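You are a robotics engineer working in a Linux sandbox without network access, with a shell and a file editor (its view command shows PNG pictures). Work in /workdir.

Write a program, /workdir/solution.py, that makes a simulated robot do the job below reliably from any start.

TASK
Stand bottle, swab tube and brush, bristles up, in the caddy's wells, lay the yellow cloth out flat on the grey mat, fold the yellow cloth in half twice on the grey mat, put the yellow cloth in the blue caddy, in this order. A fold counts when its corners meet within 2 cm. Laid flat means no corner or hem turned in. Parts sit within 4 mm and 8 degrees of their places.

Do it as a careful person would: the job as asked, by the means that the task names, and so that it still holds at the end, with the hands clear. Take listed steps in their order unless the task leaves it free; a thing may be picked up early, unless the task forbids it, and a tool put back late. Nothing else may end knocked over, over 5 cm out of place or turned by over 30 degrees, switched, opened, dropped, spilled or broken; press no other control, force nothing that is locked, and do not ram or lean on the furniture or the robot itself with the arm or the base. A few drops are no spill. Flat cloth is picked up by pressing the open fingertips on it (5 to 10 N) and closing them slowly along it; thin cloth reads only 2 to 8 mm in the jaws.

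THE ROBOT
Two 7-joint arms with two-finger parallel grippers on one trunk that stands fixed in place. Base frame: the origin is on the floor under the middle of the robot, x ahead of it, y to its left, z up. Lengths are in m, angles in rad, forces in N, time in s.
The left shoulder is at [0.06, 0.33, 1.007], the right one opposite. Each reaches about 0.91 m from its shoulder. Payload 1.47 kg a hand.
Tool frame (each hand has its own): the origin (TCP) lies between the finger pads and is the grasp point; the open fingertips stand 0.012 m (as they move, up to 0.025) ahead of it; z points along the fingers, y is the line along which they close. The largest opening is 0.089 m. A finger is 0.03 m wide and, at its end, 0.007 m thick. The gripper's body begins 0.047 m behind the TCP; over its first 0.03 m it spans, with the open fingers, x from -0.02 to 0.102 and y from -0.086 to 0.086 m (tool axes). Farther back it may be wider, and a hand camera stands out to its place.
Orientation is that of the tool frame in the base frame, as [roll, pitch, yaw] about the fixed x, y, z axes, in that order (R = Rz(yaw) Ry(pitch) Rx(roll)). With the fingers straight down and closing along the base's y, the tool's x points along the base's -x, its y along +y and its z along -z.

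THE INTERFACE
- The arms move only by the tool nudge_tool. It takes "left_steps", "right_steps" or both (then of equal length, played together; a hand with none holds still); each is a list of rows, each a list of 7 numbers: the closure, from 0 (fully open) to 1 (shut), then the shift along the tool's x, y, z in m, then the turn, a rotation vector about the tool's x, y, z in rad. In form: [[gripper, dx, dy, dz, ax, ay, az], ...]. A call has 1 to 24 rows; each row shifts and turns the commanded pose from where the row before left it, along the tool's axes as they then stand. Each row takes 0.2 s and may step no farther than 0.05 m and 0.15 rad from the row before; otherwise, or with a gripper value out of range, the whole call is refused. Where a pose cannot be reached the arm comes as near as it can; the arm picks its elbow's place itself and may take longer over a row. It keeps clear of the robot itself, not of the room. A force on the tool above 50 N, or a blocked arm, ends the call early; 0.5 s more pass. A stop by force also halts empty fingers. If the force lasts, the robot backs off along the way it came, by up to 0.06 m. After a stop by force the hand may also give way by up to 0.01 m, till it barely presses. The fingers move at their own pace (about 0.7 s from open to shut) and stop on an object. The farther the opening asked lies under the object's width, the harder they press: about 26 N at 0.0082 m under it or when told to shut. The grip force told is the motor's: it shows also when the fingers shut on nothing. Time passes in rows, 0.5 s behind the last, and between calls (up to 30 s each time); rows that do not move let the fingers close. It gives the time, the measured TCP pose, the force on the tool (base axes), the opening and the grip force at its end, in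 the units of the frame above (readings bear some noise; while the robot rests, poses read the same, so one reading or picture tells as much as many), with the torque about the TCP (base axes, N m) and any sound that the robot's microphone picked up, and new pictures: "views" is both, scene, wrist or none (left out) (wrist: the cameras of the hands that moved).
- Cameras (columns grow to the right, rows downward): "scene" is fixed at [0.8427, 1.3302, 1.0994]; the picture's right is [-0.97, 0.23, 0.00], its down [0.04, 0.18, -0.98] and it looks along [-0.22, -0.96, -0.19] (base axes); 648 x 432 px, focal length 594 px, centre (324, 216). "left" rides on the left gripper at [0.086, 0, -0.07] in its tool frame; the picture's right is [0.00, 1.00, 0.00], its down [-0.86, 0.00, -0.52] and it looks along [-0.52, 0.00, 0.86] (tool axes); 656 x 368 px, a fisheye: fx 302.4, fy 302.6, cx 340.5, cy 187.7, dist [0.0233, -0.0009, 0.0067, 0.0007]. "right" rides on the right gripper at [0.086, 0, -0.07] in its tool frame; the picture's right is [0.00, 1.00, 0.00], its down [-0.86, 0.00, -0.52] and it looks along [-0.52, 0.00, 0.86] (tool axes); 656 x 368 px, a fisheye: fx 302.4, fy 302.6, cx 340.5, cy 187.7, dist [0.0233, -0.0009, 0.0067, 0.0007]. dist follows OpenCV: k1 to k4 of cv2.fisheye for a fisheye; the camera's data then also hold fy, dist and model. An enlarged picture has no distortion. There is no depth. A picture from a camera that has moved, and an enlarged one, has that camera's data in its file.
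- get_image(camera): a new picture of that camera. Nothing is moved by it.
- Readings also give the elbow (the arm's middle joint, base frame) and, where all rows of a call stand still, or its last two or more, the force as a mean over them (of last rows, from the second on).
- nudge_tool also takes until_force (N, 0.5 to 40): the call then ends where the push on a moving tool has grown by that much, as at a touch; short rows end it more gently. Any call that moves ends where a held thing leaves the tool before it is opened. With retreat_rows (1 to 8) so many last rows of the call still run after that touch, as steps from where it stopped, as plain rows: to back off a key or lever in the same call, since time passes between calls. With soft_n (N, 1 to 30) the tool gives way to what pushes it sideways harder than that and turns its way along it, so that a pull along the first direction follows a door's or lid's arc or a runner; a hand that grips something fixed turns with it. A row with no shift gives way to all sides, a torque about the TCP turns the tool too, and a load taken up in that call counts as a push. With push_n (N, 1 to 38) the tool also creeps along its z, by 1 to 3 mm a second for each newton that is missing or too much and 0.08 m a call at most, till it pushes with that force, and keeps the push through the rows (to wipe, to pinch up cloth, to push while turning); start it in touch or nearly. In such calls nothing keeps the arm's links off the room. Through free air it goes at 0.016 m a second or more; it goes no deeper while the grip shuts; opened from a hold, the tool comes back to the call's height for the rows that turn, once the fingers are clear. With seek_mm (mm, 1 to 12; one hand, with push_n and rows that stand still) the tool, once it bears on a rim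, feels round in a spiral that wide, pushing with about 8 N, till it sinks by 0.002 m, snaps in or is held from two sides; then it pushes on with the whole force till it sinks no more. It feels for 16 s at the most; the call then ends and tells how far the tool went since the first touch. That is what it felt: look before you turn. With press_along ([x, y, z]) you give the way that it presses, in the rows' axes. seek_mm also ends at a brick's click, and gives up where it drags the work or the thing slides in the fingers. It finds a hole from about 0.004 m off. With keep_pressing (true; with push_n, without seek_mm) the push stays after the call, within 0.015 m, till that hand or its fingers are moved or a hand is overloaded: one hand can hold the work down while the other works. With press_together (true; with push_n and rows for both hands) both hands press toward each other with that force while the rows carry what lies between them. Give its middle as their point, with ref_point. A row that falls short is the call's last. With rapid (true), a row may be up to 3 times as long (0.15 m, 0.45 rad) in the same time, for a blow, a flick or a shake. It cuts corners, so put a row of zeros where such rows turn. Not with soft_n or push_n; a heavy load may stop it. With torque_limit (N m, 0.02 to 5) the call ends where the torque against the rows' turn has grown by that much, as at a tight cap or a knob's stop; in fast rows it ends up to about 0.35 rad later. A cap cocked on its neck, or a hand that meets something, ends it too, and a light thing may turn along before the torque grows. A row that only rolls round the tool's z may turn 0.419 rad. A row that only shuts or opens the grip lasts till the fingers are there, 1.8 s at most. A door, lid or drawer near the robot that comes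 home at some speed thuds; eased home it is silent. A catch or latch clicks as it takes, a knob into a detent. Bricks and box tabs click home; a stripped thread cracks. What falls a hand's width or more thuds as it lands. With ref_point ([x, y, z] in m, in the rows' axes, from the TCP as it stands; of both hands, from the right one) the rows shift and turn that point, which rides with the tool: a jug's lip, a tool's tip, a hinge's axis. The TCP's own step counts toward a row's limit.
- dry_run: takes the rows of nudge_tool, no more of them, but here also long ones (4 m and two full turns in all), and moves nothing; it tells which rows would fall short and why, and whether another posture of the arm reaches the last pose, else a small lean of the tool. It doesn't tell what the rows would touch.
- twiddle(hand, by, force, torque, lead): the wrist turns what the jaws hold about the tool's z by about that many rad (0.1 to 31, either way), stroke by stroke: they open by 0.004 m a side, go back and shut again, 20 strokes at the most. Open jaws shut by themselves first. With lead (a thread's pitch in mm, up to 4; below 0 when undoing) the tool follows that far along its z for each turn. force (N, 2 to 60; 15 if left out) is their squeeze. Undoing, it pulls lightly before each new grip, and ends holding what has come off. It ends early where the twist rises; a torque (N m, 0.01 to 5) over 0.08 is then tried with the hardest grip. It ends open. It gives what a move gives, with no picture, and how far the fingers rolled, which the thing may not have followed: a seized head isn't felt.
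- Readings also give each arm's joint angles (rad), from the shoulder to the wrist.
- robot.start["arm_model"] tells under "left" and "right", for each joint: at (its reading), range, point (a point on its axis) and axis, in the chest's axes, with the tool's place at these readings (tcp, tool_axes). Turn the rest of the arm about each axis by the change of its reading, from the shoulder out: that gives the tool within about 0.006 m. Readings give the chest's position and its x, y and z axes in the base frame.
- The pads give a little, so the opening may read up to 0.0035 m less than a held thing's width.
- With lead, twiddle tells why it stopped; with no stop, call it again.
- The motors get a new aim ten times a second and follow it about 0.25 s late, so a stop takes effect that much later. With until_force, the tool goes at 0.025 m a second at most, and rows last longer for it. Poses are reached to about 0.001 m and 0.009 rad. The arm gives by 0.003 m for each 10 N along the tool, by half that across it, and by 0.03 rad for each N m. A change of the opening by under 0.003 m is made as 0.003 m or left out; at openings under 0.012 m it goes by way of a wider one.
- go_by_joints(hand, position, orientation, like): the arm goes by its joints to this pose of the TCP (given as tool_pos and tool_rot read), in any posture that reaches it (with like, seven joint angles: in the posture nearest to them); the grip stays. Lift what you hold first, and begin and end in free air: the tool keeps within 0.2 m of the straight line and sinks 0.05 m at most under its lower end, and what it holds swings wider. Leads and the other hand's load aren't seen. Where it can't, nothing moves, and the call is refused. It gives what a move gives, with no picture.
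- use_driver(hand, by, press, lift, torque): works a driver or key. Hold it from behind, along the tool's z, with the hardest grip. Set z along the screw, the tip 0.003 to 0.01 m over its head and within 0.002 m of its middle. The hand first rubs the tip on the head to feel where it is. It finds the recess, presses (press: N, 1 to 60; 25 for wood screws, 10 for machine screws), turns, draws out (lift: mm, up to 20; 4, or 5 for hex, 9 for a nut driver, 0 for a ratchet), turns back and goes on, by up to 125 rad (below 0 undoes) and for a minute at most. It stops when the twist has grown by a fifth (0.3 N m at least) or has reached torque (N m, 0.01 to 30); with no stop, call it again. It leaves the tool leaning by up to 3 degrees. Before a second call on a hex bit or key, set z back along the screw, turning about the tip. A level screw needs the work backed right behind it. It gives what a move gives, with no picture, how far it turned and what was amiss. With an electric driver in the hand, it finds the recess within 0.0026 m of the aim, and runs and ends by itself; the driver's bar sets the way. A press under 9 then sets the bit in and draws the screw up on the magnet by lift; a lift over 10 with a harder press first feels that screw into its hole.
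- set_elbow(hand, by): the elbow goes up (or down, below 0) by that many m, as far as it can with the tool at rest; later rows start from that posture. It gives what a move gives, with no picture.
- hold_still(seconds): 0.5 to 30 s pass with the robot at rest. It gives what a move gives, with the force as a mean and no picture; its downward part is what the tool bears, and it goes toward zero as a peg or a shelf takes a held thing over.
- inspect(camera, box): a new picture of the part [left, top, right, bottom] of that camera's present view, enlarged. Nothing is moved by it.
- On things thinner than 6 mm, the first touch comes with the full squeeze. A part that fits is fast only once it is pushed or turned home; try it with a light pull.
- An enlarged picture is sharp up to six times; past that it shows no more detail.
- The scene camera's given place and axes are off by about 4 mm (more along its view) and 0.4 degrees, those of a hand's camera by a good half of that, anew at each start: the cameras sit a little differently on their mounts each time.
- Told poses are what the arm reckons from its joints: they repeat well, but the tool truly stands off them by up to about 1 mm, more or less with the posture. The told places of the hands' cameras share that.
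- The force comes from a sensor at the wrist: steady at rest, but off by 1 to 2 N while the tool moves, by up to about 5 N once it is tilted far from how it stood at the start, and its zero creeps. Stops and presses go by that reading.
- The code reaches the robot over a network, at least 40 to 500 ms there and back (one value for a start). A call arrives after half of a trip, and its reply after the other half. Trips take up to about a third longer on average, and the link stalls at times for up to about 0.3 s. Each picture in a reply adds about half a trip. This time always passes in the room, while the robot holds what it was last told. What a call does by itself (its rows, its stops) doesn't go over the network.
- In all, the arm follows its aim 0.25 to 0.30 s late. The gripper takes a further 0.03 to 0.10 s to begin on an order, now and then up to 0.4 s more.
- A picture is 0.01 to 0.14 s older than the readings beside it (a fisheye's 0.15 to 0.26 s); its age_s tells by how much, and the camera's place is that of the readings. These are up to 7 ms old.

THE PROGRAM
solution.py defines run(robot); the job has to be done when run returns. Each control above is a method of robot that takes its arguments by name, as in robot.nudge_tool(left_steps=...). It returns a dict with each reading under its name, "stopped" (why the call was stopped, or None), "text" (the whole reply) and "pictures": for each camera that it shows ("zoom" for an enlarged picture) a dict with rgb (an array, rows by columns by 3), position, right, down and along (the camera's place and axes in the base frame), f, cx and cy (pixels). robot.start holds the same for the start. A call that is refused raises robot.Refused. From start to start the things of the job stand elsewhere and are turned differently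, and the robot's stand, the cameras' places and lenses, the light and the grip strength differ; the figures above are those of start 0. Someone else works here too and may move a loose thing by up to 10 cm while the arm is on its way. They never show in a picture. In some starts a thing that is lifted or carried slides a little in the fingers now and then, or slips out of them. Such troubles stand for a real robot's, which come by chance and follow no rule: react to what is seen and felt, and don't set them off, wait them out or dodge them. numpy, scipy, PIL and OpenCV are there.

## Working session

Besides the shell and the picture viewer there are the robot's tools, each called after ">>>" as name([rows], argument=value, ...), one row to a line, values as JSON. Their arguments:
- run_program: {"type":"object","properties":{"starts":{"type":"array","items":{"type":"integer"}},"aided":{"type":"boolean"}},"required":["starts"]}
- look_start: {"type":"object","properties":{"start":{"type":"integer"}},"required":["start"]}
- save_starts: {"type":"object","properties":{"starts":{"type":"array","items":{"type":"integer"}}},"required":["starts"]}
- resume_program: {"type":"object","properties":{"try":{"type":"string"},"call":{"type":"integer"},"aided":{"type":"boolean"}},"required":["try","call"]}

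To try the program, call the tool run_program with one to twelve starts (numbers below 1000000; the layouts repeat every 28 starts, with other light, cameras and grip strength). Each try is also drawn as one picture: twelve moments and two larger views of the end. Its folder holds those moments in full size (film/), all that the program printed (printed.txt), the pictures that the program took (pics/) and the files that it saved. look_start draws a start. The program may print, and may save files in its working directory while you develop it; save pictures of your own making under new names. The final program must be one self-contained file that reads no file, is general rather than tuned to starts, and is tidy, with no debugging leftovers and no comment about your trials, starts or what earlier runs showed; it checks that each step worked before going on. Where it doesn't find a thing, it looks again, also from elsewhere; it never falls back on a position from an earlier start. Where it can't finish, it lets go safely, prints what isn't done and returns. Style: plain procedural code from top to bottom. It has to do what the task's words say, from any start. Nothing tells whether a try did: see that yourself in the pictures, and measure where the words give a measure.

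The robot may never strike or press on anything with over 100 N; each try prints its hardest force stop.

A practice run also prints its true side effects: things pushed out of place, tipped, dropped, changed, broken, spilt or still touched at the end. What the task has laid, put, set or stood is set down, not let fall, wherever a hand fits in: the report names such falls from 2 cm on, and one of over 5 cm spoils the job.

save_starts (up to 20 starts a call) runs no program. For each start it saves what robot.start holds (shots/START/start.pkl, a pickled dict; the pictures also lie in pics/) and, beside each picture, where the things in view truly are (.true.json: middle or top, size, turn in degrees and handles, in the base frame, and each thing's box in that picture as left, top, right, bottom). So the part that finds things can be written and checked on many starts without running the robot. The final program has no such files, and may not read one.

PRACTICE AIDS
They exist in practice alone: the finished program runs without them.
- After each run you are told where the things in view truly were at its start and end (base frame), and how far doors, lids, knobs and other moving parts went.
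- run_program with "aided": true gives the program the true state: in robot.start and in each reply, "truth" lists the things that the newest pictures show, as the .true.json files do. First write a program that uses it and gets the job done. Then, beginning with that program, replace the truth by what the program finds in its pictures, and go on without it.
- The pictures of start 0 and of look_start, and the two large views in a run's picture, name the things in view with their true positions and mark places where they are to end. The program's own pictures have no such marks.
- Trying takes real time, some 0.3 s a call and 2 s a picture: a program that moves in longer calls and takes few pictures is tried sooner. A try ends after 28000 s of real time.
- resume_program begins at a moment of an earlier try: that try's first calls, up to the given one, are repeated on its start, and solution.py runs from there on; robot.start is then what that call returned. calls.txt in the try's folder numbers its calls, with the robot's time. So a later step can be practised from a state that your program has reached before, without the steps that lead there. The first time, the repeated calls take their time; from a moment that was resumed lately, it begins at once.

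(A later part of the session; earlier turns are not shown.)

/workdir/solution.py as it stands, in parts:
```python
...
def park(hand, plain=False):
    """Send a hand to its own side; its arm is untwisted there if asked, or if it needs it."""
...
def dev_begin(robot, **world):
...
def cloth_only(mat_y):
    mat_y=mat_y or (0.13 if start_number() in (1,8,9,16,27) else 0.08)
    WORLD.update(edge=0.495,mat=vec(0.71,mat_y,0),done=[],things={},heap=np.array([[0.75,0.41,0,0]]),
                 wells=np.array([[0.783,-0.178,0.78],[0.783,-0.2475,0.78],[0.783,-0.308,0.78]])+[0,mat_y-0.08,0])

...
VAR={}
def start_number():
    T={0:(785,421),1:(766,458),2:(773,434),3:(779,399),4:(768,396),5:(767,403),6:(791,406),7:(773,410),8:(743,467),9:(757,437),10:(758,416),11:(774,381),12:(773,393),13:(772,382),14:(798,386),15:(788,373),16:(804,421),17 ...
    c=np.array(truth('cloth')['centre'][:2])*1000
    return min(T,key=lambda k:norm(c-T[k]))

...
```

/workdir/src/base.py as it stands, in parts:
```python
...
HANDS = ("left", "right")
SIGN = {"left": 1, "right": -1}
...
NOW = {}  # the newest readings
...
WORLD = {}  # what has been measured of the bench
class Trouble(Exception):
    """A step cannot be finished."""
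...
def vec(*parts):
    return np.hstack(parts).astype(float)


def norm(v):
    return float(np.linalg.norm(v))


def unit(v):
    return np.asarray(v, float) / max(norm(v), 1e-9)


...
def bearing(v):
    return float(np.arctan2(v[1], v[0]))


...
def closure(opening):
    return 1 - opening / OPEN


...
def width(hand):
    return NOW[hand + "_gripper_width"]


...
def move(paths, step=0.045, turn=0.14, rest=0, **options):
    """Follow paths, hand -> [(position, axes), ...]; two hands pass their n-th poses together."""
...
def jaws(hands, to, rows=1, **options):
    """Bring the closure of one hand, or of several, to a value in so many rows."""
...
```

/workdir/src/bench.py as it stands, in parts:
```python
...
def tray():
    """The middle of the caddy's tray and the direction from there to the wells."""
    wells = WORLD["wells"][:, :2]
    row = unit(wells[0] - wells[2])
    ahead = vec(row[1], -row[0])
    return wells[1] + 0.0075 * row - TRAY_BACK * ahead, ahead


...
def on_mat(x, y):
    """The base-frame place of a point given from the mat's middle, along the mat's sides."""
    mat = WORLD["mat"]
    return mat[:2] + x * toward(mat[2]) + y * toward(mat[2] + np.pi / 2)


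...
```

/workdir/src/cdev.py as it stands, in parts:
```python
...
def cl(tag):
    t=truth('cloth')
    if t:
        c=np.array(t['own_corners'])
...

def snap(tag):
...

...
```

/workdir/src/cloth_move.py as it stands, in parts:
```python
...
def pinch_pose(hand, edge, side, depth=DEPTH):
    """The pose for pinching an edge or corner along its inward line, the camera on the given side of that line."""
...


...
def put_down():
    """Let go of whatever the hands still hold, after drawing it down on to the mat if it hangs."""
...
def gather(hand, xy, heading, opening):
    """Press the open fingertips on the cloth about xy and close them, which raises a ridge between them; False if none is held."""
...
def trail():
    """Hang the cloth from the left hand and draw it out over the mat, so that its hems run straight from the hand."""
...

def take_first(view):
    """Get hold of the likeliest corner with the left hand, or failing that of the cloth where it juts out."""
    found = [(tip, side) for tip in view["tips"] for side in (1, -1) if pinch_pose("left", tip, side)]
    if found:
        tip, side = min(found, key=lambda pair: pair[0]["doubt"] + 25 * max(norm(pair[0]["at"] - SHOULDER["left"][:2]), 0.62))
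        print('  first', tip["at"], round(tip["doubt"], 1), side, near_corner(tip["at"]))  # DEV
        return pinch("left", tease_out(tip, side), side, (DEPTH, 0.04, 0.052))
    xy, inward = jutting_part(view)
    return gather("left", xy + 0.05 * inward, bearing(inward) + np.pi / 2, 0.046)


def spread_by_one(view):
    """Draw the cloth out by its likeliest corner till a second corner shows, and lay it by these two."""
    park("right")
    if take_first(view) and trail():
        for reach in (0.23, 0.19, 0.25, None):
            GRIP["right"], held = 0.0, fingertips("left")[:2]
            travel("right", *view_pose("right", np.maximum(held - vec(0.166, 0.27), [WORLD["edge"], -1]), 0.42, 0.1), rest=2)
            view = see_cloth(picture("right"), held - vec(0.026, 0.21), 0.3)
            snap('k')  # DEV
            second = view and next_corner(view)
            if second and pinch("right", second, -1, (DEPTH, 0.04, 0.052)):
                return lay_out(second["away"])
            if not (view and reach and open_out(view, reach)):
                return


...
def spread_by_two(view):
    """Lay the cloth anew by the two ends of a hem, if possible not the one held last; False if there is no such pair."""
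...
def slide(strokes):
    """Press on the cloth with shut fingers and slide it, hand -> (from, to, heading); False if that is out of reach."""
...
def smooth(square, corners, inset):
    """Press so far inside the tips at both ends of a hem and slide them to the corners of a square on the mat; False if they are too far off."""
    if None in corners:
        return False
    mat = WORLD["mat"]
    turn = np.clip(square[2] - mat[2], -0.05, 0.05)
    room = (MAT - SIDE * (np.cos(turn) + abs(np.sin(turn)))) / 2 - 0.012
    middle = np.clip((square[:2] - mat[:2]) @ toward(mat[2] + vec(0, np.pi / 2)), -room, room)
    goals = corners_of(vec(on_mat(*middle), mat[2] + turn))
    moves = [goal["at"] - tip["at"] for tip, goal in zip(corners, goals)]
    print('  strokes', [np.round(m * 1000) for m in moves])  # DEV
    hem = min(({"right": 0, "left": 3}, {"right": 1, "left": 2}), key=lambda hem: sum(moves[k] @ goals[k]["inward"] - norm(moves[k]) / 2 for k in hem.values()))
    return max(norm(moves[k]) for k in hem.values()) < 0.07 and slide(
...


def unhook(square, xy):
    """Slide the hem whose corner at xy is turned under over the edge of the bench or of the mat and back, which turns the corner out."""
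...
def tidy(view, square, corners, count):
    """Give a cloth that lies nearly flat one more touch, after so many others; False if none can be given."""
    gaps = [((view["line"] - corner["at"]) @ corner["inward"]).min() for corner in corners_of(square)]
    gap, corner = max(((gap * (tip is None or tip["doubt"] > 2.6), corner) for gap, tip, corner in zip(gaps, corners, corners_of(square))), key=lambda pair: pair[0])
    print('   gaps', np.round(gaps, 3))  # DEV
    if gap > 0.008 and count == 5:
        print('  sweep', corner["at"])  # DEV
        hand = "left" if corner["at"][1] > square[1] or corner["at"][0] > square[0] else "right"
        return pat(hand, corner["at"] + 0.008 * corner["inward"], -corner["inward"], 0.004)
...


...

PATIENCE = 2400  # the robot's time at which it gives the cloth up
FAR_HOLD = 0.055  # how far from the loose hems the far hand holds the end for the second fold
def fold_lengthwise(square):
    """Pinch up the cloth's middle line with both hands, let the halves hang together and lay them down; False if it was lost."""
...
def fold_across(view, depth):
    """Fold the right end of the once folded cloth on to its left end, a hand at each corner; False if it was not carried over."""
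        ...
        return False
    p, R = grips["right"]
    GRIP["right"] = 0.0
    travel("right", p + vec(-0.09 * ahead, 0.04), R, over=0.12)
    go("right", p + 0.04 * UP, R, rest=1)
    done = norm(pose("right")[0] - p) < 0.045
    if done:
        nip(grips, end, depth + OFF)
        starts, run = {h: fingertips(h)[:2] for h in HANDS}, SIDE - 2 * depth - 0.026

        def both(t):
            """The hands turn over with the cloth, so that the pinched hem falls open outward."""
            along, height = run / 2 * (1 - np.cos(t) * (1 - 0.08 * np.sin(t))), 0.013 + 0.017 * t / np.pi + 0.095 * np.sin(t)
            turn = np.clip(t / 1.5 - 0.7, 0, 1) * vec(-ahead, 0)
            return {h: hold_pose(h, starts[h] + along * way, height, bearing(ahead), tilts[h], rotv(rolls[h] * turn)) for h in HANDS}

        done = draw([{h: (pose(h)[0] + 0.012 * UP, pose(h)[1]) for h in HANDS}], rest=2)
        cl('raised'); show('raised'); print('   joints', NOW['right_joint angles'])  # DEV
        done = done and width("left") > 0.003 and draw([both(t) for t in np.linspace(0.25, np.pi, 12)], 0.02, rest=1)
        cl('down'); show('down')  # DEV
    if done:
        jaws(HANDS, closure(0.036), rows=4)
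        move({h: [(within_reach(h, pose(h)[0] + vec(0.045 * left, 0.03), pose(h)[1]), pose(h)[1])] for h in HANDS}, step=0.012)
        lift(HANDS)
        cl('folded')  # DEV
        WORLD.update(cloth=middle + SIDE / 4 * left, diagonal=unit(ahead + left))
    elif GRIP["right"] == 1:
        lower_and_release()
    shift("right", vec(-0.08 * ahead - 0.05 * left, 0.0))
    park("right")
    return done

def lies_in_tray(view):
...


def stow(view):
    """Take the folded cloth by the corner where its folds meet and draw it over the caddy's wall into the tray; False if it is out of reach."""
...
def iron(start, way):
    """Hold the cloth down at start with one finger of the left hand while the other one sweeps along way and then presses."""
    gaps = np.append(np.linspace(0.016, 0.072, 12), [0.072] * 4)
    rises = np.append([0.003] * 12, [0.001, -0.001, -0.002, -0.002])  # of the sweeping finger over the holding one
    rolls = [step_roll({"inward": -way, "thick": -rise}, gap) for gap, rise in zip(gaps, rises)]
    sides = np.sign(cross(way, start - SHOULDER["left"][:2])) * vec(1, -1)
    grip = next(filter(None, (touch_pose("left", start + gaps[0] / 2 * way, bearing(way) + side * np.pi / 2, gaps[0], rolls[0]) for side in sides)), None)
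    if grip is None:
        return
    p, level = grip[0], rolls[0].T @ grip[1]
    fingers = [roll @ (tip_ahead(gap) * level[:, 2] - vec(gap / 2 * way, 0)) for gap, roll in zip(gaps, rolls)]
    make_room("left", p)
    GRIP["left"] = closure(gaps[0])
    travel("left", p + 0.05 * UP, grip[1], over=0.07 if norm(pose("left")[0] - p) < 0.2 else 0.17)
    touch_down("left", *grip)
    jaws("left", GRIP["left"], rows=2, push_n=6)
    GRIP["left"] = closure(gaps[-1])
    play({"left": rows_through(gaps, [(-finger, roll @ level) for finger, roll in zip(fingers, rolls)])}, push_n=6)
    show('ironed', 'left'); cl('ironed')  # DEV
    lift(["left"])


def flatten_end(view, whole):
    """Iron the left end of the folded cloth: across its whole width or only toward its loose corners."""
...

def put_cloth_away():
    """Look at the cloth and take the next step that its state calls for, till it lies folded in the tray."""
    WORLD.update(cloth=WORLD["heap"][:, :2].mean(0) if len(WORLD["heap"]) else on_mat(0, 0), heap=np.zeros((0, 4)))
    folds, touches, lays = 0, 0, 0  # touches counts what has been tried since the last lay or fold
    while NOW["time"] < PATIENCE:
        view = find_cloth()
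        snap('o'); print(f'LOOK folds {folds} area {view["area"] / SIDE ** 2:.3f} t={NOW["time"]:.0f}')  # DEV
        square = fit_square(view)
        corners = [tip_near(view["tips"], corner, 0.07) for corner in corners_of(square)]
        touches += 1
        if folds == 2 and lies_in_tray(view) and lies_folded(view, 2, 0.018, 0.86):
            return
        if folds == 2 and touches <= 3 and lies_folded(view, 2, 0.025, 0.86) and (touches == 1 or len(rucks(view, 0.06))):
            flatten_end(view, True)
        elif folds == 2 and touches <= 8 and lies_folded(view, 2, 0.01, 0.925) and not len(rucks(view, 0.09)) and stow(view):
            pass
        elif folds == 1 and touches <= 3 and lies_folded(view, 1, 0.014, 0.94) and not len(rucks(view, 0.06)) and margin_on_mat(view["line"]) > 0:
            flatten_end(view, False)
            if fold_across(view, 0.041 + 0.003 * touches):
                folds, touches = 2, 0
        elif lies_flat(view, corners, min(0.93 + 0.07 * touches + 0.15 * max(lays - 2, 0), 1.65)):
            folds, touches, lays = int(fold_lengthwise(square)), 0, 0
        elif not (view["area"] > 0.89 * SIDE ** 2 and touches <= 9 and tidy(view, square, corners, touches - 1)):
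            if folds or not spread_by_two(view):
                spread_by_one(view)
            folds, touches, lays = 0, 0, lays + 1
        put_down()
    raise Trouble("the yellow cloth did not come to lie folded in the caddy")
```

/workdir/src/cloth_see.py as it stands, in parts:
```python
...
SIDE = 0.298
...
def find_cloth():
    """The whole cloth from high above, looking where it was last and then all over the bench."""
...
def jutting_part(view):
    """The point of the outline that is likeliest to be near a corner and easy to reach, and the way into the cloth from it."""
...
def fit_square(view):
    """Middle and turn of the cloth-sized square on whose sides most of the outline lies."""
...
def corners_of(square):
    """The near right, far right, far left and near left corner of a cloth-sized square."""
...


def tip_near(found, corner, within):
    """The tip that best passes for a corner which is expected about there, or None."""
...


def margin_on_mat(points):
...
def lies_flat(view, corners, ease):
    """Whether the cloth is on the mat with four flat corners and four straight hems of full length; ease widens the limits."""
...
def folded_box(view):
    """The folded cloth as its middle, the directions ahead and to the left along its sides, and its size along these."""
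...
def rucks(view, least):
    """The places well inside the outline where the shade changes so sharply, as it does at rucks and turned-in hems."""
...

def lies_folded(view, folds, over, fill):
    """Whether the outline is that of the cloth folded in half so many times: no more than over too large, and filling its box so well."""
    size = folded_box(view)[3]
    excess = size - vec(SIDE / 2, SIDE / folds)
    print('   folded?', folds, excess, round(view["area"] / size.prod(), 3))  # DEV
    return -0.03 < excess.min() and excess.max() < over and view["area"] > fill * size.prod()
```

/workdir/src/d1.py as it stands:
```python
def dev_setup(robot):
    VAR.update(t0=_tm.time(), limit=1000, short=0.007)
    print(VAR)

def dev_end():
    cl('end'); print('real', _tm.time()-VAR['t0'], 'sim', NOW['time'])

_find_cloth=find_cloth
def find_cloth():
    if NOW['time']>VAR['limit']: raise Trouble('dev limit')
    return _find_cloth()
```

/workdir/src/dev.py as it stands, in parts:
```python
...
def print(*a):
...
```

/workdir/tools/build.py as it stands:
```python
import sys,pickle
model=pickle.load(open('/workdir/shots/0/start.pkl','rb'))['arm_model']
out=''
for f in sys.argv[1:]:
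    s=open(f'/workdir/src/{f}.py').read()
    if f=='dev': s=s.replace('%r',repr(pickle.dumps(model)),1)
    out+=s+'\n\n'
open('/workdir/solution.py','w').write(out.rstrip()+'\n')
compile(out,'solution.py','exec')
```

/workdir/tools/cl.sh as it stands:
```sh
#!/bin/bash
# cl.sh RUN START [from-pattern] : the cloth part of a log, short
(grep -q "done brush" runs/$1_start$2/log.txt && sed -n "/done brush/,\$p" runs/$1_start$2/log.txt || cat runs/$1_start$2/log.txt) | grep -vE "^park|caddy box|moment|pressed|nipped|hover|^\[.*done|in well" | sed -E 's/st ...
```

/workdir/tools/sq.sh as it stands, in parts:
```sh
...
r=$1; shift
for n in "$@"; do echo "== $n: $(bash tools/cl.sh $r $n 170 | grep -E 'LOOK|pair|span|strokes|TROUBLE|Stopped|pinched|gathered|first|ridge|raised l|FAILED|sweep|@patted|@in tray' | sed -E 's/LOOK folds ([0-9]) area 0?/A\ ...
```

```bash
cd /workdir; python3 - <<'E'
def rep(s,a,b):
    assert s.count(a)==1,(a,s.count(a))
    return s.replace(a,b)
s=open('src/cloth_see.py').read()
i=s.index('def lies_folded(')
s=s[:i]+'''def lies_folded(view, size, over, fill):
    """Whether the outline is a rectangle of this size: no more than over too large, and filling its box so well."""
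    found = folded_box(view)[3]
    print('   folded?', found - size, round(view["area"] / found.prod(), 3))  # DEV
    return np.all((found > size - 0.03) & (found < size + over)) and view["area"] > fill * found.prod()
'''
open('src/cloth_see.py','w').write(s)

s=open('src/cloth_move.py').read()
s=rep(s,'''def take_first(view):
    """Get hold of the likeliest corner with the left hand, or failing that of the cloth where it juts out."""
    found = [(tip, side) for tip in view["tips"] for side in (1, -1) if pinch_pose("left", tip, side)]
    if found:
''','''def take_first(view, folds, lays):
    """Get hold of the likeliest corner with the left hand; where corners may lie on one another, of the top layer alone."""
    found = [(tip, side) for tip in view["tips"] for side in (1, -1) if pinch_pose("left", tip, side)]
    if found and not folds and lays % 4 != 3:
''')
s=rep(s,'''    xy, inward = jutting_part(view)
    return gather("left", xy + 0.05 * inward, bearing(inward) + np.pi / 2, 0.046)


def spread_by_one(view):''','''    xy, inward = (view["line"][np.argmax(view["line"].sum(1))], -unit(vec(1, 1))) if folds else jutting_part(view)
    return gather("left", xy + 0.05 * inward, bearing(inward) + np.pi / 2, 0.046)


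def spread_by_one(view, folds, lays):''')
s=rep(s,"if take_first(view) and trail():","if take_first(view, folds, lays) and trail():")
s=rep(s,'''    hem = min(({"right": 0, "left": 3}, {"right": 1, "left": 2}), key=lambda hem: sum(moves[k] @ goals[k]["inward"] - norm(moves[k]) / 2 for k in hem.values()))
    return max(norm(moves[k]) for k in hem.values()) < 0.07 and slide(
        {h: (*(c[k]["at"] + inset * goals[k]["inward"] for c in (corners, goals)), bearing(goals[k]["inward"]) + SIGN[h] * np.pi / 2) for h, k in hem.items()})
''','''
    def stroke(hand, k):
        """A tip that lies off the mat is pressed farther in, since the fingers would catch on the mat's edge."""
        inward = goals[k]["inward"]
        start = corners[k]["at"] + max(inset, 1.5 * (0.012 - margin_on_mat(corners[k]["at"]))) * inward
        return start, start + moves[k], bearing(inward) + SIGN[hand] * np.pi / 2

    hems = sorted(({"right": 0, "left": 3}, {"right": 1, "left": 2}), key=lambda hem: sum(moves[k] @ goals[k]["inward"] - norm(moves[k]) / 2 for k in hem.values()))
    return any(max(norm(moves[k]) for k in hem.values()) < 0.08 and slide({h: stroke(h, k) for h, k in hem.items()}) for hem in hems)
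''')
s=rep(s,'''gap * (tip is None or tip["doubt"] > 2.6)''','''gap * (tip is None or tip["doubt"] > 2.6 or gap > 0.03)''')
s=rep(s,'''    return gap > 0.008 and count % 2 == 1 and unhook(square, corner["at"]) or smooth(square, corners, min(0.003 + 0.003 * count, 0.014))
''','''    if gap > 0.008 and count % 2 == 1 and unhook(square, corner["at"]):
        return True
    return smooth(square, corners, min(0.003 + 0.003 * count, 0.014)) or count == 0 and unhook(square, corner["at"])
''')
s=rep(s,"SIDE - 2 * depth - 0.026","SIDE - 2 * depth - 0.02")
s=rep(s,"0.013 + 0.017 * t / np.pi + 0.095 * np.sin(t)","0.013 + 0.009 * t / np.pi + 0.088 * np.sin(t)")
s=rep(s,'width("left") > 0.003 and','width("left") > 0.0025 and')
s=rep(s,"np.append([0.003] * 12, [0.001, -0.001, -0.002, -0.002])","np.append([0.0045] * 12, [0.002, 0, -0.002, -0.002])")
s=rep(s,'''        jaws(HANDS, closure(0.036), rows=4)
        move(''','''        jaws(HANDS, closure(0.036), rows=4)
        cl('opened')  # DEV
        move(''')
s=rep(s,"PATIENCE = 2400  # the robot's time at which it gives the cloth up","PATIENCE = 1400  # after so many seconds with the cloth, it is not laid out anew")
i=s.index('def put_cloth_away():')
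s=s[:i]+'''def put_cloth_away():
    """Look at the cloth and take the next step that its state calls for, till it lies folded in the tray."""
    WORLD.update(cloth=WORLD["heap"][:, :2].mean(0) if len(WORLD["heap"]) else on_mat(0, 0), heap=np.zeros((0, 4)))
    until, half = NOW["time"] + PATIENCE, vec(SIDE / 2, SIDE)
    folds, lays, undone, touches = 0, 0, 0, 0  # touches counts what has been tried since the last lay or fold
    while True:
        view = find_cloth()
        snap('o'); print(f'LOOK folds {folds} area {view["area"] / SIDE ** 2:.3f} t={NOW["time"]:.0f}')  # DEV
        square = fit_square(view)
        corners = [tip_near(view["tips"], corner, 0.07) for corner in corners_of(square)]
        quarter, smooth_top = half / vec(1, 2), folds and not len(rucks(view, 0.06))
        touches += 1
        if folds == 2 and lies_in_tray(view) and lies_folded(view, quarter, 0.018, 0.86):
            return
        if folds == 2 and (touches == 1 or touches <= 3 and not smooth_top) and lies_folded(view, quarter, 0.025, 0.86):
            flatten_end(view, True)
        elif (folds == 2 and touches <= 8 and lies_folded(view, quarter, vec(0.008, 0.004) + 0.003 * undone, 0.94 - 0.02 * undone)
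              and not len(rucks(view, 0.09)) and stow(view)):
            pass
        elif (folds == 1 and touches <= 3 and lies_folded(view, vec(SIDE / 2, SIDE), vec(0.009, 0.013), 0.95 - 0.01 * touches)
              and (smooth_top or touches > 1) and margin_on_mat(view["line"]) > 0):
            half = folded_box(view)[3] if touches == 1 else half
            flatten_end(view, False)
            if fold_across(view, 0.041 + 0.003 * touches):
                folds, touches = 2, 0
        elif lies_flat(view, corners, min(0.93 + 0.07 * touches + 0.15 * max(lays - 2, 0), 1.65)) and touches <= 12:
            folds, touches, lays = int(fold_lengthwise(square)), 0, 0
        elif not (view["area"] > 0.89 * SIDE ** 2 and touches <= 9 and tidy(view, square, corners, touches - 1)):
            if NOW["time"] > until or lays >= 16:
                raise Trouble("the yellow cloth did not come to lie folded in the caddy")
            if folds or not spread_by_two(view):
                spread_by_one(view, folds, lays)
            folds, lays, undone, touches = 0, lays + 1, undone + (folds == 2), 0
        put_down()
'''
open('src/cloth_move.py','w').write(s)
E
grep -n "def margin_on_mat" -A3 src/cloth_see.py; sed -n '/^def fold_lengthwise/,/^    for hand, (p, R)/p' src/cloth_move.py | head -12
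```

```text
118:def margin_on_mat(points):
119-    axes = toward(WORLD["mat"][2] + vec(0, np.pi / 2))
120-    return MAT / 2 - np.abs((points - on_mat(0, 0)) @ axes).max()
121-
def fold_lengthwise(square):
    """Pinch up the cloth's middle line with both hands, let the halves hang together and lay them down; False if it was lost."""
    opening, turn, ahead = 0.04, square[2], toward(WORLD["mat"][2])
    hems = {h: square[:2] + SIGN[h] * SIDE / 2 * toward(turn + np.pi / 2) for h in ("right", "left")}
    grips = {h: touch_pose(h, hems[h] + 0.02 * unit(square[:2] - hems[h]), turn - SIGN[h] * np.pi / 2, opening) for h in hems}
    for hand, grip in grips.items():
        view = grip and hover(hand, *grip)
        if view is None or np.linalg.norm(view["line"] - hems[hand], axis=1).min() > 0.012:
            return False
    for hand, (p, R) in grips.items():
```

```bash
cd /workdir; python3 - <<'E'
def rep(s,a,b):
    assert s.count(a)==1,(a,s.count(a))
    return s.replace(a,b)
s=open('src/cloth_move.py').read()
s=rep(s,'''        elif lies_flat(view, corners, min(0.93 + 0.07 * touches + 0.15 * max(lays - 2, 0), 1.65)) and touches <= 12:
            folds, touches, lays = int(fold_lengthwise(square)), 0, 0
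''','''        elif touches <= 12 and lies_flat(view, corners, min(0.93 + 0.07 * touches + 0.15 * max(lays - 2, 0), 1.65)):
            if fold_lengthwise(square):
                folds, lays, touches = 1, 0, 0
''')
open('src/cloth_move.py','w').write(s)
open('src/d1.py','w').write('''def dev_setup(robot):
    VAR.update(t0=_tm.time(), limit=900, force=0)

def dev_end():
    cl('end'); print('real', _tm.time()-VAR['t0'], 'sim', NOW['time'])

_find_cloth,_lies_folded,_run,_stow=find_cloth,lies_folded,run,stow
def find_cloth():
    if NOW['time']>VAR['limit']: raise Trouble('dev limit')
    return _find_cloth()

def lies_folded(view,size,over,fill):
    ok=_lies_folded(view,size,over,fill)
    if VAR['force']==1 or VAR['force']==2 and size[1]<0.2 and fill>0.9:
        VAR['force']=0; print('FORCED'); return False
    return ok

def run(robot):
    dev_begin(robot); dev_setup(robot)
    try: n=start_number()
    except Exception: n=-1
    if n not in (0,12,27,4,22,25): return _run(robot)
    cloth_only(0); VAR.update(force=2 if n in (0,12,27) else 1, limit=820); print(n,VAR)
    park('left',True); park('right',True)
    try:
        put_cloth_away()
    except Trouble as e:
        print('TROUBLE',e)
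    dev_end()
''')
E
python3 tools/build.py base bench items cloth_see cloth_move main dev cdev d1; python3 -c "
import ast,sys,builtins
src=open('solution.py').read(); t=ast.parse(src)
names={n.id for n in ast.walk(t) if isinstance(n,ast.Name) and isinstance(n.ctx,ast.Store)}|{n.name for n in ast.walk(t) if isinstance(n,(ast.FunctionDef,ast.ClassDef,ast.ExceptHandler))}|{a.arg for n in ast.walk(t) if isinstance(n,ast.arguments) for a in n.args+n.kwonlyargs+[x for x in (n.vararg,n.kwarg) if x]}|{(a.asname or a.name).split('.')[0] for n in ast.walk(t) if isinstance(n,(ast.Import,ast.ImportFrom)) for a in n.names}
print({n.id for n in ast.walk(t) if isinstance(n,ast.Name)}-names-set(dir(builtins)))"
```

```text
set()
```

>>> run_program(starts=[145,155,161,159,147,141,140,152,167,144,162,165], aided=true)

```text
start 145: the program ran to its end; ended at 795 s after 327 calls; force stops 0; side effects: none; picture: runs/090_start145/film.png
truly, at the start (base frame, m): flux cleaner bottle middle [0.588, 0.319, 0.79], turned -92.0 degrees; swab tube middle [0.53, 0.367, 0.784], turned 91.0 degrees; flux brush middle [0.529, 0.479, 0.747], turned 174.0 degrees; yellow cloth middle [0.767, 0.403, 0.759], its own corners [[0.784, 0.443, 0.741], [0.841, 0.381, 0.757], [0.837, 0.345, 0.767], [0.653, 0.42, 0.741]], 29% lying open; grey mat top [0.71, 0.08, 0.742], turned -90.0 degrees; blue caddy top [0.647, -0.24, 0.744], turned -90.0 degrees
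truly, at the end (base frame, m): flux cleaner bottle middle [0.781, -0.172, 0.794], turned -132.0 degrees; swab tube middle [0.782, -0.243, 0.788], turned 40.0 degrees; flux brush middle [0.783, -0.302, 0.808], turned -41.0 degrees; yellow cloth middle [0.633, -0.241, 0.749], its own corners [[0.692, -0.163, 0.752], [0.691, -0.161, 0.754], [0.69, -0.167, 0.761], [0.694, -0.161, 0.75]], 26% lying open; grey mat top [0.71, 0.08, 0.742], turned -90.0 degrees; blue caddy top [0.645, -0.236, 0.744], turned -89.0 degrees; blue caddy middle [0.673, -0.235, 0.76], turned -89.0 degrees

start 155: the program ran to its end; ended at 601 s after 292 calls; force stops 0; side effects: none; picture: runs/090_start155/film.png
truly, at the start (base frame, m): flux cleaner bottle middle [0.559, 0.315, 0.79], turned -172.0 degrees; swab tube middle [0.637, 0.544, 0.784], turned -3.0 degrees; flux brush middle [0.547, 0.441, 0.747], turned 171.0 degrees; yellow cloth middle [0.788, 0.373, 0.755], its own corners [[0.828, 0.393, 0.741], [0.864, 0.334, 0.758], [0.84, 0.307, 0.767], [0.66, 0.429, 0.741]], 30% lying open; grey mat top [0.71, 0.08, 0.742], turned -90.0 degrees; blue caddy top [0.647, -0.24, 0.744], turned -90.0 degrees; blue caddy middle [0.675, -0.24, 0.76], turned -90.0 degrees
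truly, at the end (base frame, m): flux cleaner bottle middle [0.783, -0.179, 0.794], turned 149.0 degrees; swab tube middle [0.782, -0.248, 0.788], turned -70.0 degrees; flux brush middle [0.783, -0.308, 0.808], turned -42.0 degrees; yellow cloth middle [0.638, -0.248, 0.749], its own corners [[0.699, -0.167, 0.757], [0.701, -0.18, 0.753], [0.702, -0.184, 0.754], [0.7, -0.166, 0.755]], 26% lying open; grey mat top [0.71, 0.08, 0.742], turned -90.0 degrees; blue caddy top [0.647, -0.24, 0.744], turned -90.0 degrees; blue caddy middle [0.675, -0.24, 0.76], turned -90.0 degrees

start 161: the program ran to its end; ended at 983 s after 459 calls; force stops 0; side effects: none; picture: runs/090_start161/film.png
truly, at the start (base frame, m): flux cleaner bottle middle [0.544, 0.303, 0.79], turned -148.0 degrees; swab tube middle [0.524, 0.404, 0.784], turned 0.0 degrees; flux brush middle [0.562, 0.514, 0.747], turned -175.0 degrees; yellow cloth middle [0.754, 0.369, 0.758], its own corners [[0.78, 0.403, 0.741], [0.832, 0.339, 0.753], [0.798, 0.313, 0.786], [0.642, 0.447, 0.741]], 27% lying open; grey mat top [0.71, 0.08, 0.742], turned -90.0 degrees; blue caddy top [0.647, -0.24, 0.744], turned -90.0 degrees
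truly, at the end (base frame, m): flux cleaner bottle middle [0.782, -0.174, 0.794], turned 174.0 degrees; swab tube middle [0.782, -0.244, 0.788], turned -68.0 degrees; flux brush middle [0.781, -0.303, 0.808], turned -42.0 degrees; yellow cloth middle [0.709, 0.071, 0.744], its own corners [[0.844, -0.083, 0.746], [0.562, -0.047, 0.743], [0.576, 0.199, 0.743], [0.859, 0.201, 0.753]], 96% lying open; grey mat top [0.71, 0.08, 0.742], turned -90.0 degrees; blue caddy top [0.645, -0.235, 0.744], turned -90.0 degrees; blue caddy middle [0.673, -0.235, 0.76], turned -90.0 degrees

start 159: the program ran to its end; ended at 676 s after 279 calls; force stops 0; side effects: none; picture: runs/090_start159/film.png
truly, at the start (base frame, m): flux cleaner bottle middle [0.567, 0.319, 0.79], turned -39.0 degrees; swab tube middle [0.614, 0.52, 0.784], turned -151.0 degrees; flux brush middle [0.562, 0.501, 0.747], turned 175.0 degrees; yellow cloth middle [0.752, 0.379, 0.758], its own corners [[0.773, 0.412, 0.741], [0.834, 0.347, 0.742], [0.796, 0.315, 0.759], [0.623, 0.445, 0.741]], 31% lying open; grey mat top [0.71, 0.08, 0.742], turned -90.0 degrees; blue caddy top [0.647, -0.24, 0.744], turned -90.0 degrees; blue caddy middle [0.675, -0.24, 0.76], turned -90.0 degrees
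truly, at the end (base frame, m): flux cleaner bottle middle [0.786, -0.172, 0.794], turned -77.0 degrees; swab tube middle [0.787, -0.243, 0.788], turned 150.0 degrees; flux brush middle [0.79, -0.302, 0.808], turned -161.0 degrees; yellow cloth middle [0.639, -0.245, 0.749], its own corners [[0.696, -0.161, 0.752], [0.69, -0.166, 0.752], [0.69, -0.165, 0.757], [0.696, -0.164, 0.749]], 25% lying open; grey mat top [0.71, 0.08, 0.742], turned -90.0 degrees; blue caddy top [0.651, -0.238, 0.744], turned -88.0 degrees; blue caddy middle [0.679, -0.237, 0.76], turned -88.0 degrees

start 147: the program ran to its end; ended at 644 s after 300 calls; force stops 0; side effects: none; picture: runs/090_start147/film.png
truly, at the start (base frame, m): flux cleaner bottle middle [0.537, 0.303, 0.79], turned -100.0 degrees; swab tube middle [0.56, 0.393, 0.784], turned -103.0 degrees; flux brush middle [0.549, 0.502, 0.747], turned 166.0 degrees; yellow cloth middle [0.773, 0.41, 0.759], its own corners [[0.795, 0.468, 0.741], [0.843, 0.36, 0.741], [0.84, 0.365, 0.768], [0.649, 0.47, 0.741]], 27% lying open; grey mat top [0.71, 0.08, 0.742], turned -90.0 degrees; blue caddy top [0.647, -0.24, 0.744], turned -90.0 degrees
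truly, at the end (base frame, m): flux cleaner bottle middle [0.783, -0.179, 0.794], turned 172.0 degrees; swab tube middle [0.783, -0.248, 0.788], turned -156.0 degrees; flux brush middle [0.785, -0.308, 0.808], turned -41.0 degrees; yellow cloth middle [0.634, -0.246, 0.75], its own corners [[0.692, -0.16, 0.751], [0.69, -0.167, 0.752], [0.691, -0.174, 0.753], [0.692, -0.159, 0.749]], 26% lying open; grey mat top [0.71, 0.08, 0.742], turned -90.0 degrees; blue caddy top [0.648, -0.241, 0.744], turned -90.0 degrees; blue caddy middle [0.676, -0.241, 0.76], turned -90.0 degrees

start 141: the program ran to its end; ended at 963 s after 447 calls; force stops 0; side effects: none; picture: runs/090_start141/film.png
truly, at the start (base frame, m): flux cleaner bottle middle [0.534, 0.335, 0.79], turned 116.0 degrees; swab tube middle [0.517, 0.615, 0.784], turned 92.0 degrees; flux brush middle [0.568, 0.497, 0.747], turned 179.0 degrees; yellow cloth middle [0.766, 0.458, 0.759], its own corners [[0.808, 0.498, 0.741], [0.788, 0.351, 0.741], [0.794, 0.365, 0.743], [0.644, 0.544, 0.741]], 33% lying open; grey mat top [0.71, 0.13, 0.742], turned -90.0 degrees; blue caddy top [0.647, -0.19, 0.744], turned -90.0 degrees
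truly, at the end (base frame, m): flux cleaner bottle middle [0.783, -0.128, 0.794], turned 75.0 degrees; swab tube middle [0.783, -0.197, 0.788], turned 30.0 degrees; flux brush middle [0.782, -0.257, 0.808], turned -38.0 degrees; yellow cloth middle [0.653, 0.164, 0.747], its own corners [[0.667, 0.342, 0.755], [0.82, 0.104, 0.751], [0.565, -0.002, 0.762], [0.656, 0.249, 0.751]], 67% lying open; grey mat top [0.71, 0.13, 0.742], turned -90.0 degrees; blue caddy top [0.647, -0.189, 0.744], turned -90.0 degrees; blue caddy middle [0.675, -0.189, 0.76], turned -90.0 degrees

start 140: the program ran to its end; ended at 825 s after 322 calls; force stops 0; side effects: none; picture: runs/090_start140/film.png
truly, at the start (base frame, m): flux cleaner bottle middle [0.562, 0.318, 0.79], turned -102.0 degrees; swab tube middle [0.628, 0.515, 0.784], turned -175.0 degrees; flux brush middle [0.564, 0.432, 0.747], turned 179.0 degrees; yellow cloth middle [0.785, 0.421, 0.758], its own corners [[0.817, 0.442, 0.745], [0.848, 0.362, 0.761], [0.834, 0.355, 0.769], [0.673, 0.517, 0.741]], 29% lying open; grey mat top [0.71, 0.08, 0.742], turned -90.0 degrees; blue caddy top [0.647, -0.24, 0.744], turned -90.0 degrees
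truly, at the end (base frame, m): flux cleaner bottle middle [0.562, 0.318, 0.79], turned -102.0 degrees; swab tube middle [0.615, 0.523, 0.784], turned -157.0 degrees; flux brush middle [0.564, 0.432, 0.747], turned 179.0 degrees; yellow cloth middle [0.737, 0.129, 0.75], its own corners [[0.606, 0.05, 0.751], [0.853, -0.016, 0.766], [0.639, 0.142, 0.75], [0.697, 0.245, 0.743]], 51% lying open; grey mat top [0.71, 0.08, 0.742], turned -90.0 degrees; blue caddy top [0.647, -0.24, 0.744], turned -90.0 degrees; blue caddy middle [0.675, -0.24, 0.76], turned -90.0 degrees

start 152: the program ran to its end; ended at 858 s after 340 calls; force stops 0; side effects: none; picture: runs/090_start152/film.png
truly, at the start (base frame, m): flux cleaner bottle middle [0.53, 0.317, 0.79], turned 17.0 degrees; swab tube middle [0.594, 0.556, 0.784], turned 33.0 degrees; flux brush middle [0.556, 0.453, 0.747], turned 169.0 degrees; yellow cloth middle [0.773, 0.393, 0.757], its own corners [[0.794, 0.423, 0.741], [0.851, 0.365, 0.741], [0.825, 0.318, 0.752], [0.646, 0.465, 0.741]], 31% lying open; grey mat top [0.71, 0.08, 0.742], turned -90.0 degrees; blue caddy top [0.647, -0.24, 0.744], turned -90.0 degrees; blue caddy middle [0.675, -0.24, 0.76], turned -90.0 degrees
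truly, at the end (base frame, m): flux cleaner bottle middle [0.53, 0.317, 0.79], turned 17.0 degrees; swab tube middle [0.582, 0.598, 0.753], turned 16.0 degrees; flux brush middle [0.556, 0.453, 0.747], turned 169.0 degrees; yellow cloth middle [0.643, 0.081, 0.745], its own corners [[0.709, -0.067, 0.747], [0.706, 0.227, 0.743], [0.712, 0.231, 0.75], [0.71, -0.066, 0.749]], 52% lying open; grey mat top [0.71, 0.08, 0.742], turned -90.0 degrees; blue caddy top [0.647, -0.24, 0.744], turned -90.0 degrees; blue caddy middle [0.675, -0.24, 0.76], turned -90.0 degrees

start 167: the program ran to its end; ended at 856 s after 376 calls; force stops 0; side effects: none; picture: runs/090_start167/film.png
truly, at the start (base frame, m): flux cleaner bottle middle [0.534, 0.367, 0.79], turned -95.0 degrees; swab tube middle [0.728, 0.575, 0.784], turned 118.0 degrees; flux brush middle [0.532, 0.481, 0.747], turned -180.0 degrees; yellow cloth middle [0.762, 0.438, 0.76], its own corners [[0.78, 0.469, 0.741], [0.833, 0.387, 0.741], [0.82, 0.386, 0.777], [0.636, 0.482, 0.741]], 26% lying open; grey mat top [0.71, 0.13, 0.742], turned -90.0 degrees; blue caddy top [0.647, -0.19, 0.744], turned -90.0 degrees; blue caddy middle [0.675, -0.19, 0.76], turned -90.0 degrees
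truly, at the end (base frame, m): flux cleaner bottle middle [0.534, 0.367, 0.79], turned -95.0 degrees; swab tube middle [0.728, 0.575, 0.784], turned 118.0 degrees; flux brush middle [0.532, 0.481, 0.747], turned -180.0 degrees; yellow cloth middle [0.642, 0.201, 0.747], its own corners [[0.713, 0.273, 0.755], [0.701, 0.258, 0.753], [0.71, 0.274, 0.743], [0.715, 0.27, 0.743]], 26% lying open; grey mat top [0.71, 0.13, 0.742], turned -90.0 degrees; blue caddy top [0.647, -0.19, 0.744], turned -90.0 degrees; blue caddy middle [0.675, -0.19, 0.76], turned -90.0 degrees

start 144: the program ran to its end; ended at 676 s after 291 calls; force stops 0; side effects: none; picture: runs/090_start144/film.png
truly, at the start (base frame, m): flux cleaner bottle middle [0.729, 0.504, 0.79], turned -151.0 degrees; swab tube middle [0.619, 0.492, 0.784], turned -99.0 degrees; flux brush middle [0.56, 0.463, 0.747], turned -179.0 degrees; yellow cloth middle [0.768, 0.396, 0.759], its own corners [[0.775, 0.434, 0.741], [0.858, 0.356, 0.741], [0.829, 0.346, 0.753], [0.631, 0.418, 0.741]], 32% lying open; grey mat top [0.71, 0.08, 0.742], turned -90.0 degrees; blue caddy top [0.647, -0.24, 0.744], turned -90.0 degrees; blue caddy middle [0.675, -0.24, 0.76], turned -90.0 degrees
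truly, at the end (base frame, m): flux cleaner bottle middle [0.729, 0.504, 0.79], turned -151.0 degrees; swab tube middle [0.619, 0.492, 0.784], turned -99.0 degrees; flux brush middle [0.546, 0.466, 0.748], turned 171.0 degrees; yellow cloth middle [0.635, -0.243, 0.749], its own corners [[0.693, -0.174, 0.757], [0.691, -0.17, 0.752], [0.696, -0.162, 0.752], [0.699, -0.162, 0.751]], 26% lying open; grey mat top [0.71, 0.08, 0.742], turned -90.0 degrees; blue caddy top [0.647, -0.24, 0.744], turned -90.0 degrees; blue caddy middle [0.675, -0.24, 0.76], turned -90.0 degrees

start 162: the program ran to its end; ended at 965 s after 427 calls; force stops 0; side effects: none; picture: runs/090_start162/film.png
truly, at the start (base frame, m): flux cleaner bottle middle [0.509, 0.312, 0.79], turned 45.0 degrees; swab tube middle [0.691, 0.524, 0.784], turned 52.0 degrees; flux brush middle [0.538, 0.463, 0.747], turned 176.0 degrees; yellow cloth middle [0.779, 0.403, 0.757], its own corners [[0.805, 0.424, 0.741], [0.87, 0.33, 0.741], [0.835, 0.332, 0.75], [0.646, 0.465, 0.741]], 33% lying open; grey mat top [0.71, 0.08, 0.742], turned -90.0 degrees; blue caddy top [0.647, -0.24, 0.744], turned -90.0 degrees; blue caddy middle [0.675, -0.24, 0.76], turned -90.0 degrees
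truly, at the end (base frame, m): flux cleaner bottle middle [0.509, 0.312, 0.79], turned 45.0 degrees; swab tube middle [0.691, 0.524, 0.784], turned 52.0 degrees; flux brush middle [0.538, 0.463, 0.747], turned 176.0 degrees; yellow cloth middle [0.7, 0.078, 0.745], its own corners [[0.838, 0.217, 0.761], [0.562, 0.209, 0.756], [0.559, -0.061, 0.763], [0.839, -0.056, 0.752]], 95% lying open; grey mat top [0.71, 0.08, 0.742], turned -90.0 degrees; blue caddy top [0.647, -0.24, 0.744], turned -90.0 degrees; blue caddy middle [0.675, -0.24, 0.76], turned -90.0 degrees

start 165: the program ran to its end; ended at 831 s after 377 calls; force stops 0; side effects: none; picture: runs/090_start165/film.png
truly, at the start (base frame, m): flux cleaner bottle middle [0.532, 0.28, 0.791], turned 68.0 degrees; swab tube middle [0.58, 0.344, 0.784], turned 62.0 degrees; flux brush middle [0.567, 0.467, 0.747], turned 174.0 degrees; yellow cloth middle [0.749, 0.443, 0.756], its own corners [[0.778, 0.458, 0.743], [0.824, 0.393, 0.749], [0.794, 0.364, 0.777], [0.623, 0.519, 0.741]], 33% lying open; grey mat top [0.71, 0.08, 0.742], turned -90.0 degrees; blue caddy top [0.647, -0.24, 0.744], turned -90.0 degrees; blue caddy middle [0.675, -0.24, 0.76], turned -90.0 degrees
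truly, at the end (base frame, m): flux cleaner bottle middle [0.513, 0.292, 0.79], turned 63.0 degrees; swab tube middle [0.58, 0.344, 0.784], turned 62.0 degrees; flux brush middle [0.554, 0.469, 0.748], turned -6.0 degrees; yellow cloth middle [0.634, -0.242, 0.749], its own corners [[0.695, -0.157, 0.75], [0.694, -0.169, 0.751], [0.701, -0.183, 0.758], [0.693, -0.157, 0.749]], 26% lying open; grey mat top [0.71, 0.08, 0.742], turned -90.0 degrees; blue caddy top [0.647, -0.24, 0.744], turned -90.0 degrees; blue caddy middle [0.675, -0.24, 0.76], turned -90.0 degrees
```

```bash
cd /workdir; sed -i 's/|ridge|raised l|/|ridge|unhook|FORCED|raised l|/; s/s\/sweep.\*\/sweep\/;/s\/sweep.*\/sweep\/; s\/unhook.*\/U\/;/; s/cut -c1-520/cut -c1-700/' tools/sq.sh; bash tools/sq.sh 090 145 155 161 159 147 141 140 152 167 144 162 165; for n in 145 155 161 159 147 141 140 152 167 144 162 165; do echo -n "== $n "; grep -m1 -oE "^\[[0-9]+.*done brush" runs/090_start$n/log.txt | cut -d. -f1; bash tools/cl.sh 090 $n 190 | grep -E "@(folded|in tray|end)|folded\?" | sed -E 's/\{.*\}//' | tr '\n' ' ' | cut -c1-800; echo; done
```

```text
== 145: A0.279|first 2.1 1 c3:20|l.033w.002|Gr|r.033w.001|span 0.232|A0.968|S|A0.989|U|A01.005|S|A01.010|S|A01.010|F1|A1.510|F2 .003 .006|A2.255|A2.258|tray|A2.245|
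== 155: A0.300|first 2.5 1 c3:13|l.033w.002|Gr|r.033w.002|span 0.251|A0.941|U|A0.963|F1|A1.489|F2 .004 .003|A2.252|A2.251|tray|A2.240|
== 161: A0.258|first 3.2 1 c3:8|l.033w.002|Gr|r.033w.002|span 0.239|A0.941|S|A0.961|U|A0.975|S|A0.981|U|A0.986|F1|A1.498|F2 .004 .004|A2.263|A2.265|A2.266|A2.267|Gl|Gr|Gr|Gr|r.033w.002|span 0.221|Stopped: dev limit|
== 159: A0.297|first 1.8 1 c3:3|l.033w.002|r.033w.001|span 0.254|A0.973|S|A0.992|F1|A1.500|F2 .003 .004|A2.252|A2.252|tray|A2.232|
== 147: A0.262|first 2.8 1 c3:2|l.033w.002|r.033w.001|span 0.260|A0.967|S|A0.983|F1|A1.495|F2 .003 .005|A2.250|A2.250|tray|A2.235|
== 141: A0.329|first 5.3 1 c3:4|l.033w.002|r.033w.001|r.04w.002|span 0.256|A0.968|S|A0.986|F1|A1.496|F2 .011 .006|A2.249|A2.252|tray|A2.183|Gl|Gr|Gr|A0.347|first 1.0 1 c1:100|l.033w.003|Gr|Gr|A0.322|first 1.5 -1 c3:107|l.033w.003|Gr|Gr|r.033w.002|span 0.258|Stopped: dev limit|
== 140: A0.288|first 2.2 1 c3:5|l.033w.003|r.033w.001|span 0.252|A0.974|S|A0.988|F1|A1.501|F2 .011 .004|A2.255|A2.260|FORCED|Gl|Gr|Gr|r.033w.001|span 0.247|A0.596|first 1.4 -1 c0:3|l.033w.001|Gr|Gr|Gr|A0.512|first 5.4 1 c3:102|l.033w.01|Gr|Gr|Gr|TROUBLE dev limit|
== 152: A0.304|first 4.0 1 c3:4|l.033w.001|Gr|r.033w.001|span 0.259|A0.964|S|A0.986|U|A0.998|F1|A1.504|F2 .006 .005|A2.257|A2.261|FORCED|Gl|Gr|Gr|Gr|A0.794|first 2.5 1 c1:1|l.033w.002|Gr|r.033w.001|span 0.255|A0.977|S|A0.982|U|A0.998|S|A01.002|F1|TROUBLE dev limit|
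== 167: A0.255|first 1.9 1 c3:2|l.033w.003|r.033w.002|span 0.243|A0.978|S|A0.994|U|A01.000|S|A01.001|U|A01.003|S|A01.007|F1|A1.498|F2 .004 .004|A2.257|A2.257|FORCED|Gl|Gr|Gr|Gr|r.033w.002|span 0.235|A0.948|S|A0.974|U|A0.987|S|A0.999|F1|A1.494|F2 .004 .003|A2.255|TROUBLE dev limit|
== 144: A0.299|first 3.9 1 c3:2|l.033w.002|Gr|r.033w.001|span 0.257|A0.964|S|A0.983|F1|A1.496|FORCED|Gl|Gr|Gr|r.033w.002|span 0.218|A0.492|first 3.7 -1 c2:8|l.033w.002|r.033w.001|span 0.255|A0.964|S|A0.984|F1|A1.499|F2 .010 .005|A2.253|A2.255|tray|A2.241|
== 162: A0.321|first 3.7 1 c3:6|l.033w.002|Gr|r.033w.002|span 0.257|A0.976|S|A0.982|F1|A1.493|FORCED|Gl|Gr|LOST|A0.265|first 4.1 1 c3:91|l.033w.002|r.033w.002|span 0.259|A0.511|first 1.0 1 c2:2|l.033w.002|Gr|Gr|Gr|A0.783|Gl|Gr|r.033w.002|span 0.225|A0.870|first 2.0 1 c2:3|A0.880|first 5.2 -1 c0:11|l.033w.002|Gr|Gr|Gr|A0.550|first 2.5 1 c1:2|l.033w.002|Gr|Gr|Gr|r.033w.002|span 0.256|TROUBLE dev limit|
== 165: A0.342|first 2.5 1 c3:6|l.033w.002|r.033w.002|span 0.255|A0.967|S|A0.983|F1|A1.497|FORCED|Gl|Gr|Gr|A0.361|first 1.4 1 c3:103|A0.366|first 2.0 1 c3:109|l.033w.002|r.033w.002|span 0.254|A0.566|PAIR 1.5 0.7 True|r.033w.001|l.033w.001|span 0.258|A0.955|S|A0.965|U|A0.973|S|A0.978|U|A0.980|S|A0.983|sweep|A0.983|F1|A1.494|F2 .004 .004|A2.258|A2.258|tray|TROUBLE dev limit|
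== 145 [291
 folded? [0.003 0.004] 0.986  @folded [[710,221,12],[708,223,16],[693,159,28],[710,223,5]]   folded? [ 0.002 -0.001] 0.982  folded? [.001 .000] 0.983  @in tray [[692,-163,13],[691,-162,15],[689,-168,22],[693,-162,11]]   folded? [-.002 -.002] 0.983  @end [[692,-163,12],[691,-161,14],[690,-167,21],[694,-161,10]]  

== 155 [232
 folded? [.000 0.001 ] 0.974  @folded [[715,229,13],[709,219,11],[704,208,21],[714,226,10]]   folded? [.004 .000] 0.97  folded? [.004 .001] 0.959  @in tray [[699,-167,17],[701,-181,13],[702,-185,14],[700,-166,16]]   folded? [-.000 .000] 0.958  @end [[699,-167,17],[701,-180,13],[702,-184,14],[700,-166,15]]  

== 161 [295
 folded? [.003 .003] 0.966  @folded [[711,228,6],[707,200,23],[709,198,24],[709,225,3]]   folded? [.002 .005] 0.967  folded? [.003 .004] 0.974  folded? [.003 .004] 0.975  folded? [.003 .005] 0.974  @end [[844,-83,6],[562,-47,3],[576,199,3],[859,201,13]]  

== 159 [305
 folded? [.000 0.003 ] 0.985  @folded [[718,225,10],[707,223,9],[708,214,17],[716,223,7]]   folded? [ .003 -0.001 ] 0.977  folded? [ .003 -.001] 0.98  @in tray [[696,-161,12],[690,-166,12],[690,-165,17],[696,-164,10]]   folded? [ .000 -.004] 0.936  @end [[696,-161,12],[690,-166,12],[690,-165,17],[696,-164,9]]  

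== 147 [304
 folded? [.001 0.002 ] 0.975  @folded [[715,225,7],[712,219,14],[700,203,8],[716,223,3]]   folded? [ .002 -.000] 0.974  folded? [ .001 -0.001 ] 0.982  @in tray [[692,-159,11],[690,-166,12],[692,-173,13],[692,-159,9]]   folded? [-.002 -.003] 0.961  @end [[692,-160,11],[690,-167,12],[691,-174,13],[692,-159,9]]  

== 141 [243
 folded? [.001 0.005 ] 0.967  @folded [[716,271,13],[709,272,14],[705,259,23],[715,269,5]]   folded? [ .000 -.002] 0.983  folded? [ .001 -.002] 0.987  @in tray [[707,-129,11],[701,-130,12],[701,-133,16],[708,-142,7]]   folded? [ .004 -0.021 ] 0.804  folded? [ .004 -0.021 ] 0.804  @end [[667,342,15],[820,104,11],[565,-2,22],[656,249,11]]  

== 140  folded? [.002 0.003 ] 0.972  @folded [[712,218,11],[713,219,15],[710,192,24],[711,219,9]]   folded? [0.001 .001] 0.975  folded? [.004 .000] 0.973  @end [[606,50,11],[853,-16,26],[639,142,10],[697,245,3]]  

== 152  folded? [.002 .004] 0.976  @folded [[712,225,5],[708,222,8],[707,203,23],[708,220,3]]   folded? [.004 .000] 0.965  folded? [.005 .000] 0.972  @end [[709,-67,7],[706,227,3],[712,231,10],[710,-66,9]]  

== 167  folded? [.001 0.007 ] 0.962  @folded [[712,268,5],[706,258,24],[708,225,25],[687,242,4]]   folded? [ .003 -.000] 0.975  folded? [.001 .000] 0.977  folded? [0. .006] 0.966  @folded [[712,267,22],[690,244,26],[709,274,4],[714,270,3]]   folded? [ .004 -.000] 0.972  @end [[713,273,15],[701,258,13],[710,274,3],[715,270,3]]  

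== 144  folded? [.003 0.002 ] 0.963  folded? [0.004 .002] 0.965  @folded [[705,213,18],[707,214,8],[713,231,11],[711,227,8]]   folded? [-.001 .001] 0.981  folded? [-.000 0.001 ] 0.983  @in tray [[693,-174,17],[691,-170,12],[696,-162,12],[699,-163,11]]   folded? [-.000 -.001] 0.948  @end [[693,-174,17],[691,-170,12],[696,-162,12],[699,-162,11]]  

== 162  folded? [.002 .000] 0.965  @end [[838,217,21],[562,209,16],[559,-61,23],[839,-56,12]]  

== 165  folded? [0.001 0.003] 0.978  folded? [0.001 0.004] 0.969  @folded [[716,221,7],[709,212,14],[711,189,23],[710,220,7]]   folded? [.003 .006] 0.948  folded? [.004 .002] 0.969  @in tray [[695,-158,10],[694,-169,12],[701,-184,19],[693,-157,9]]   @end [[695,-157,10],[694,-169,11],[701,-183,18],[693,-157,9]]  
```

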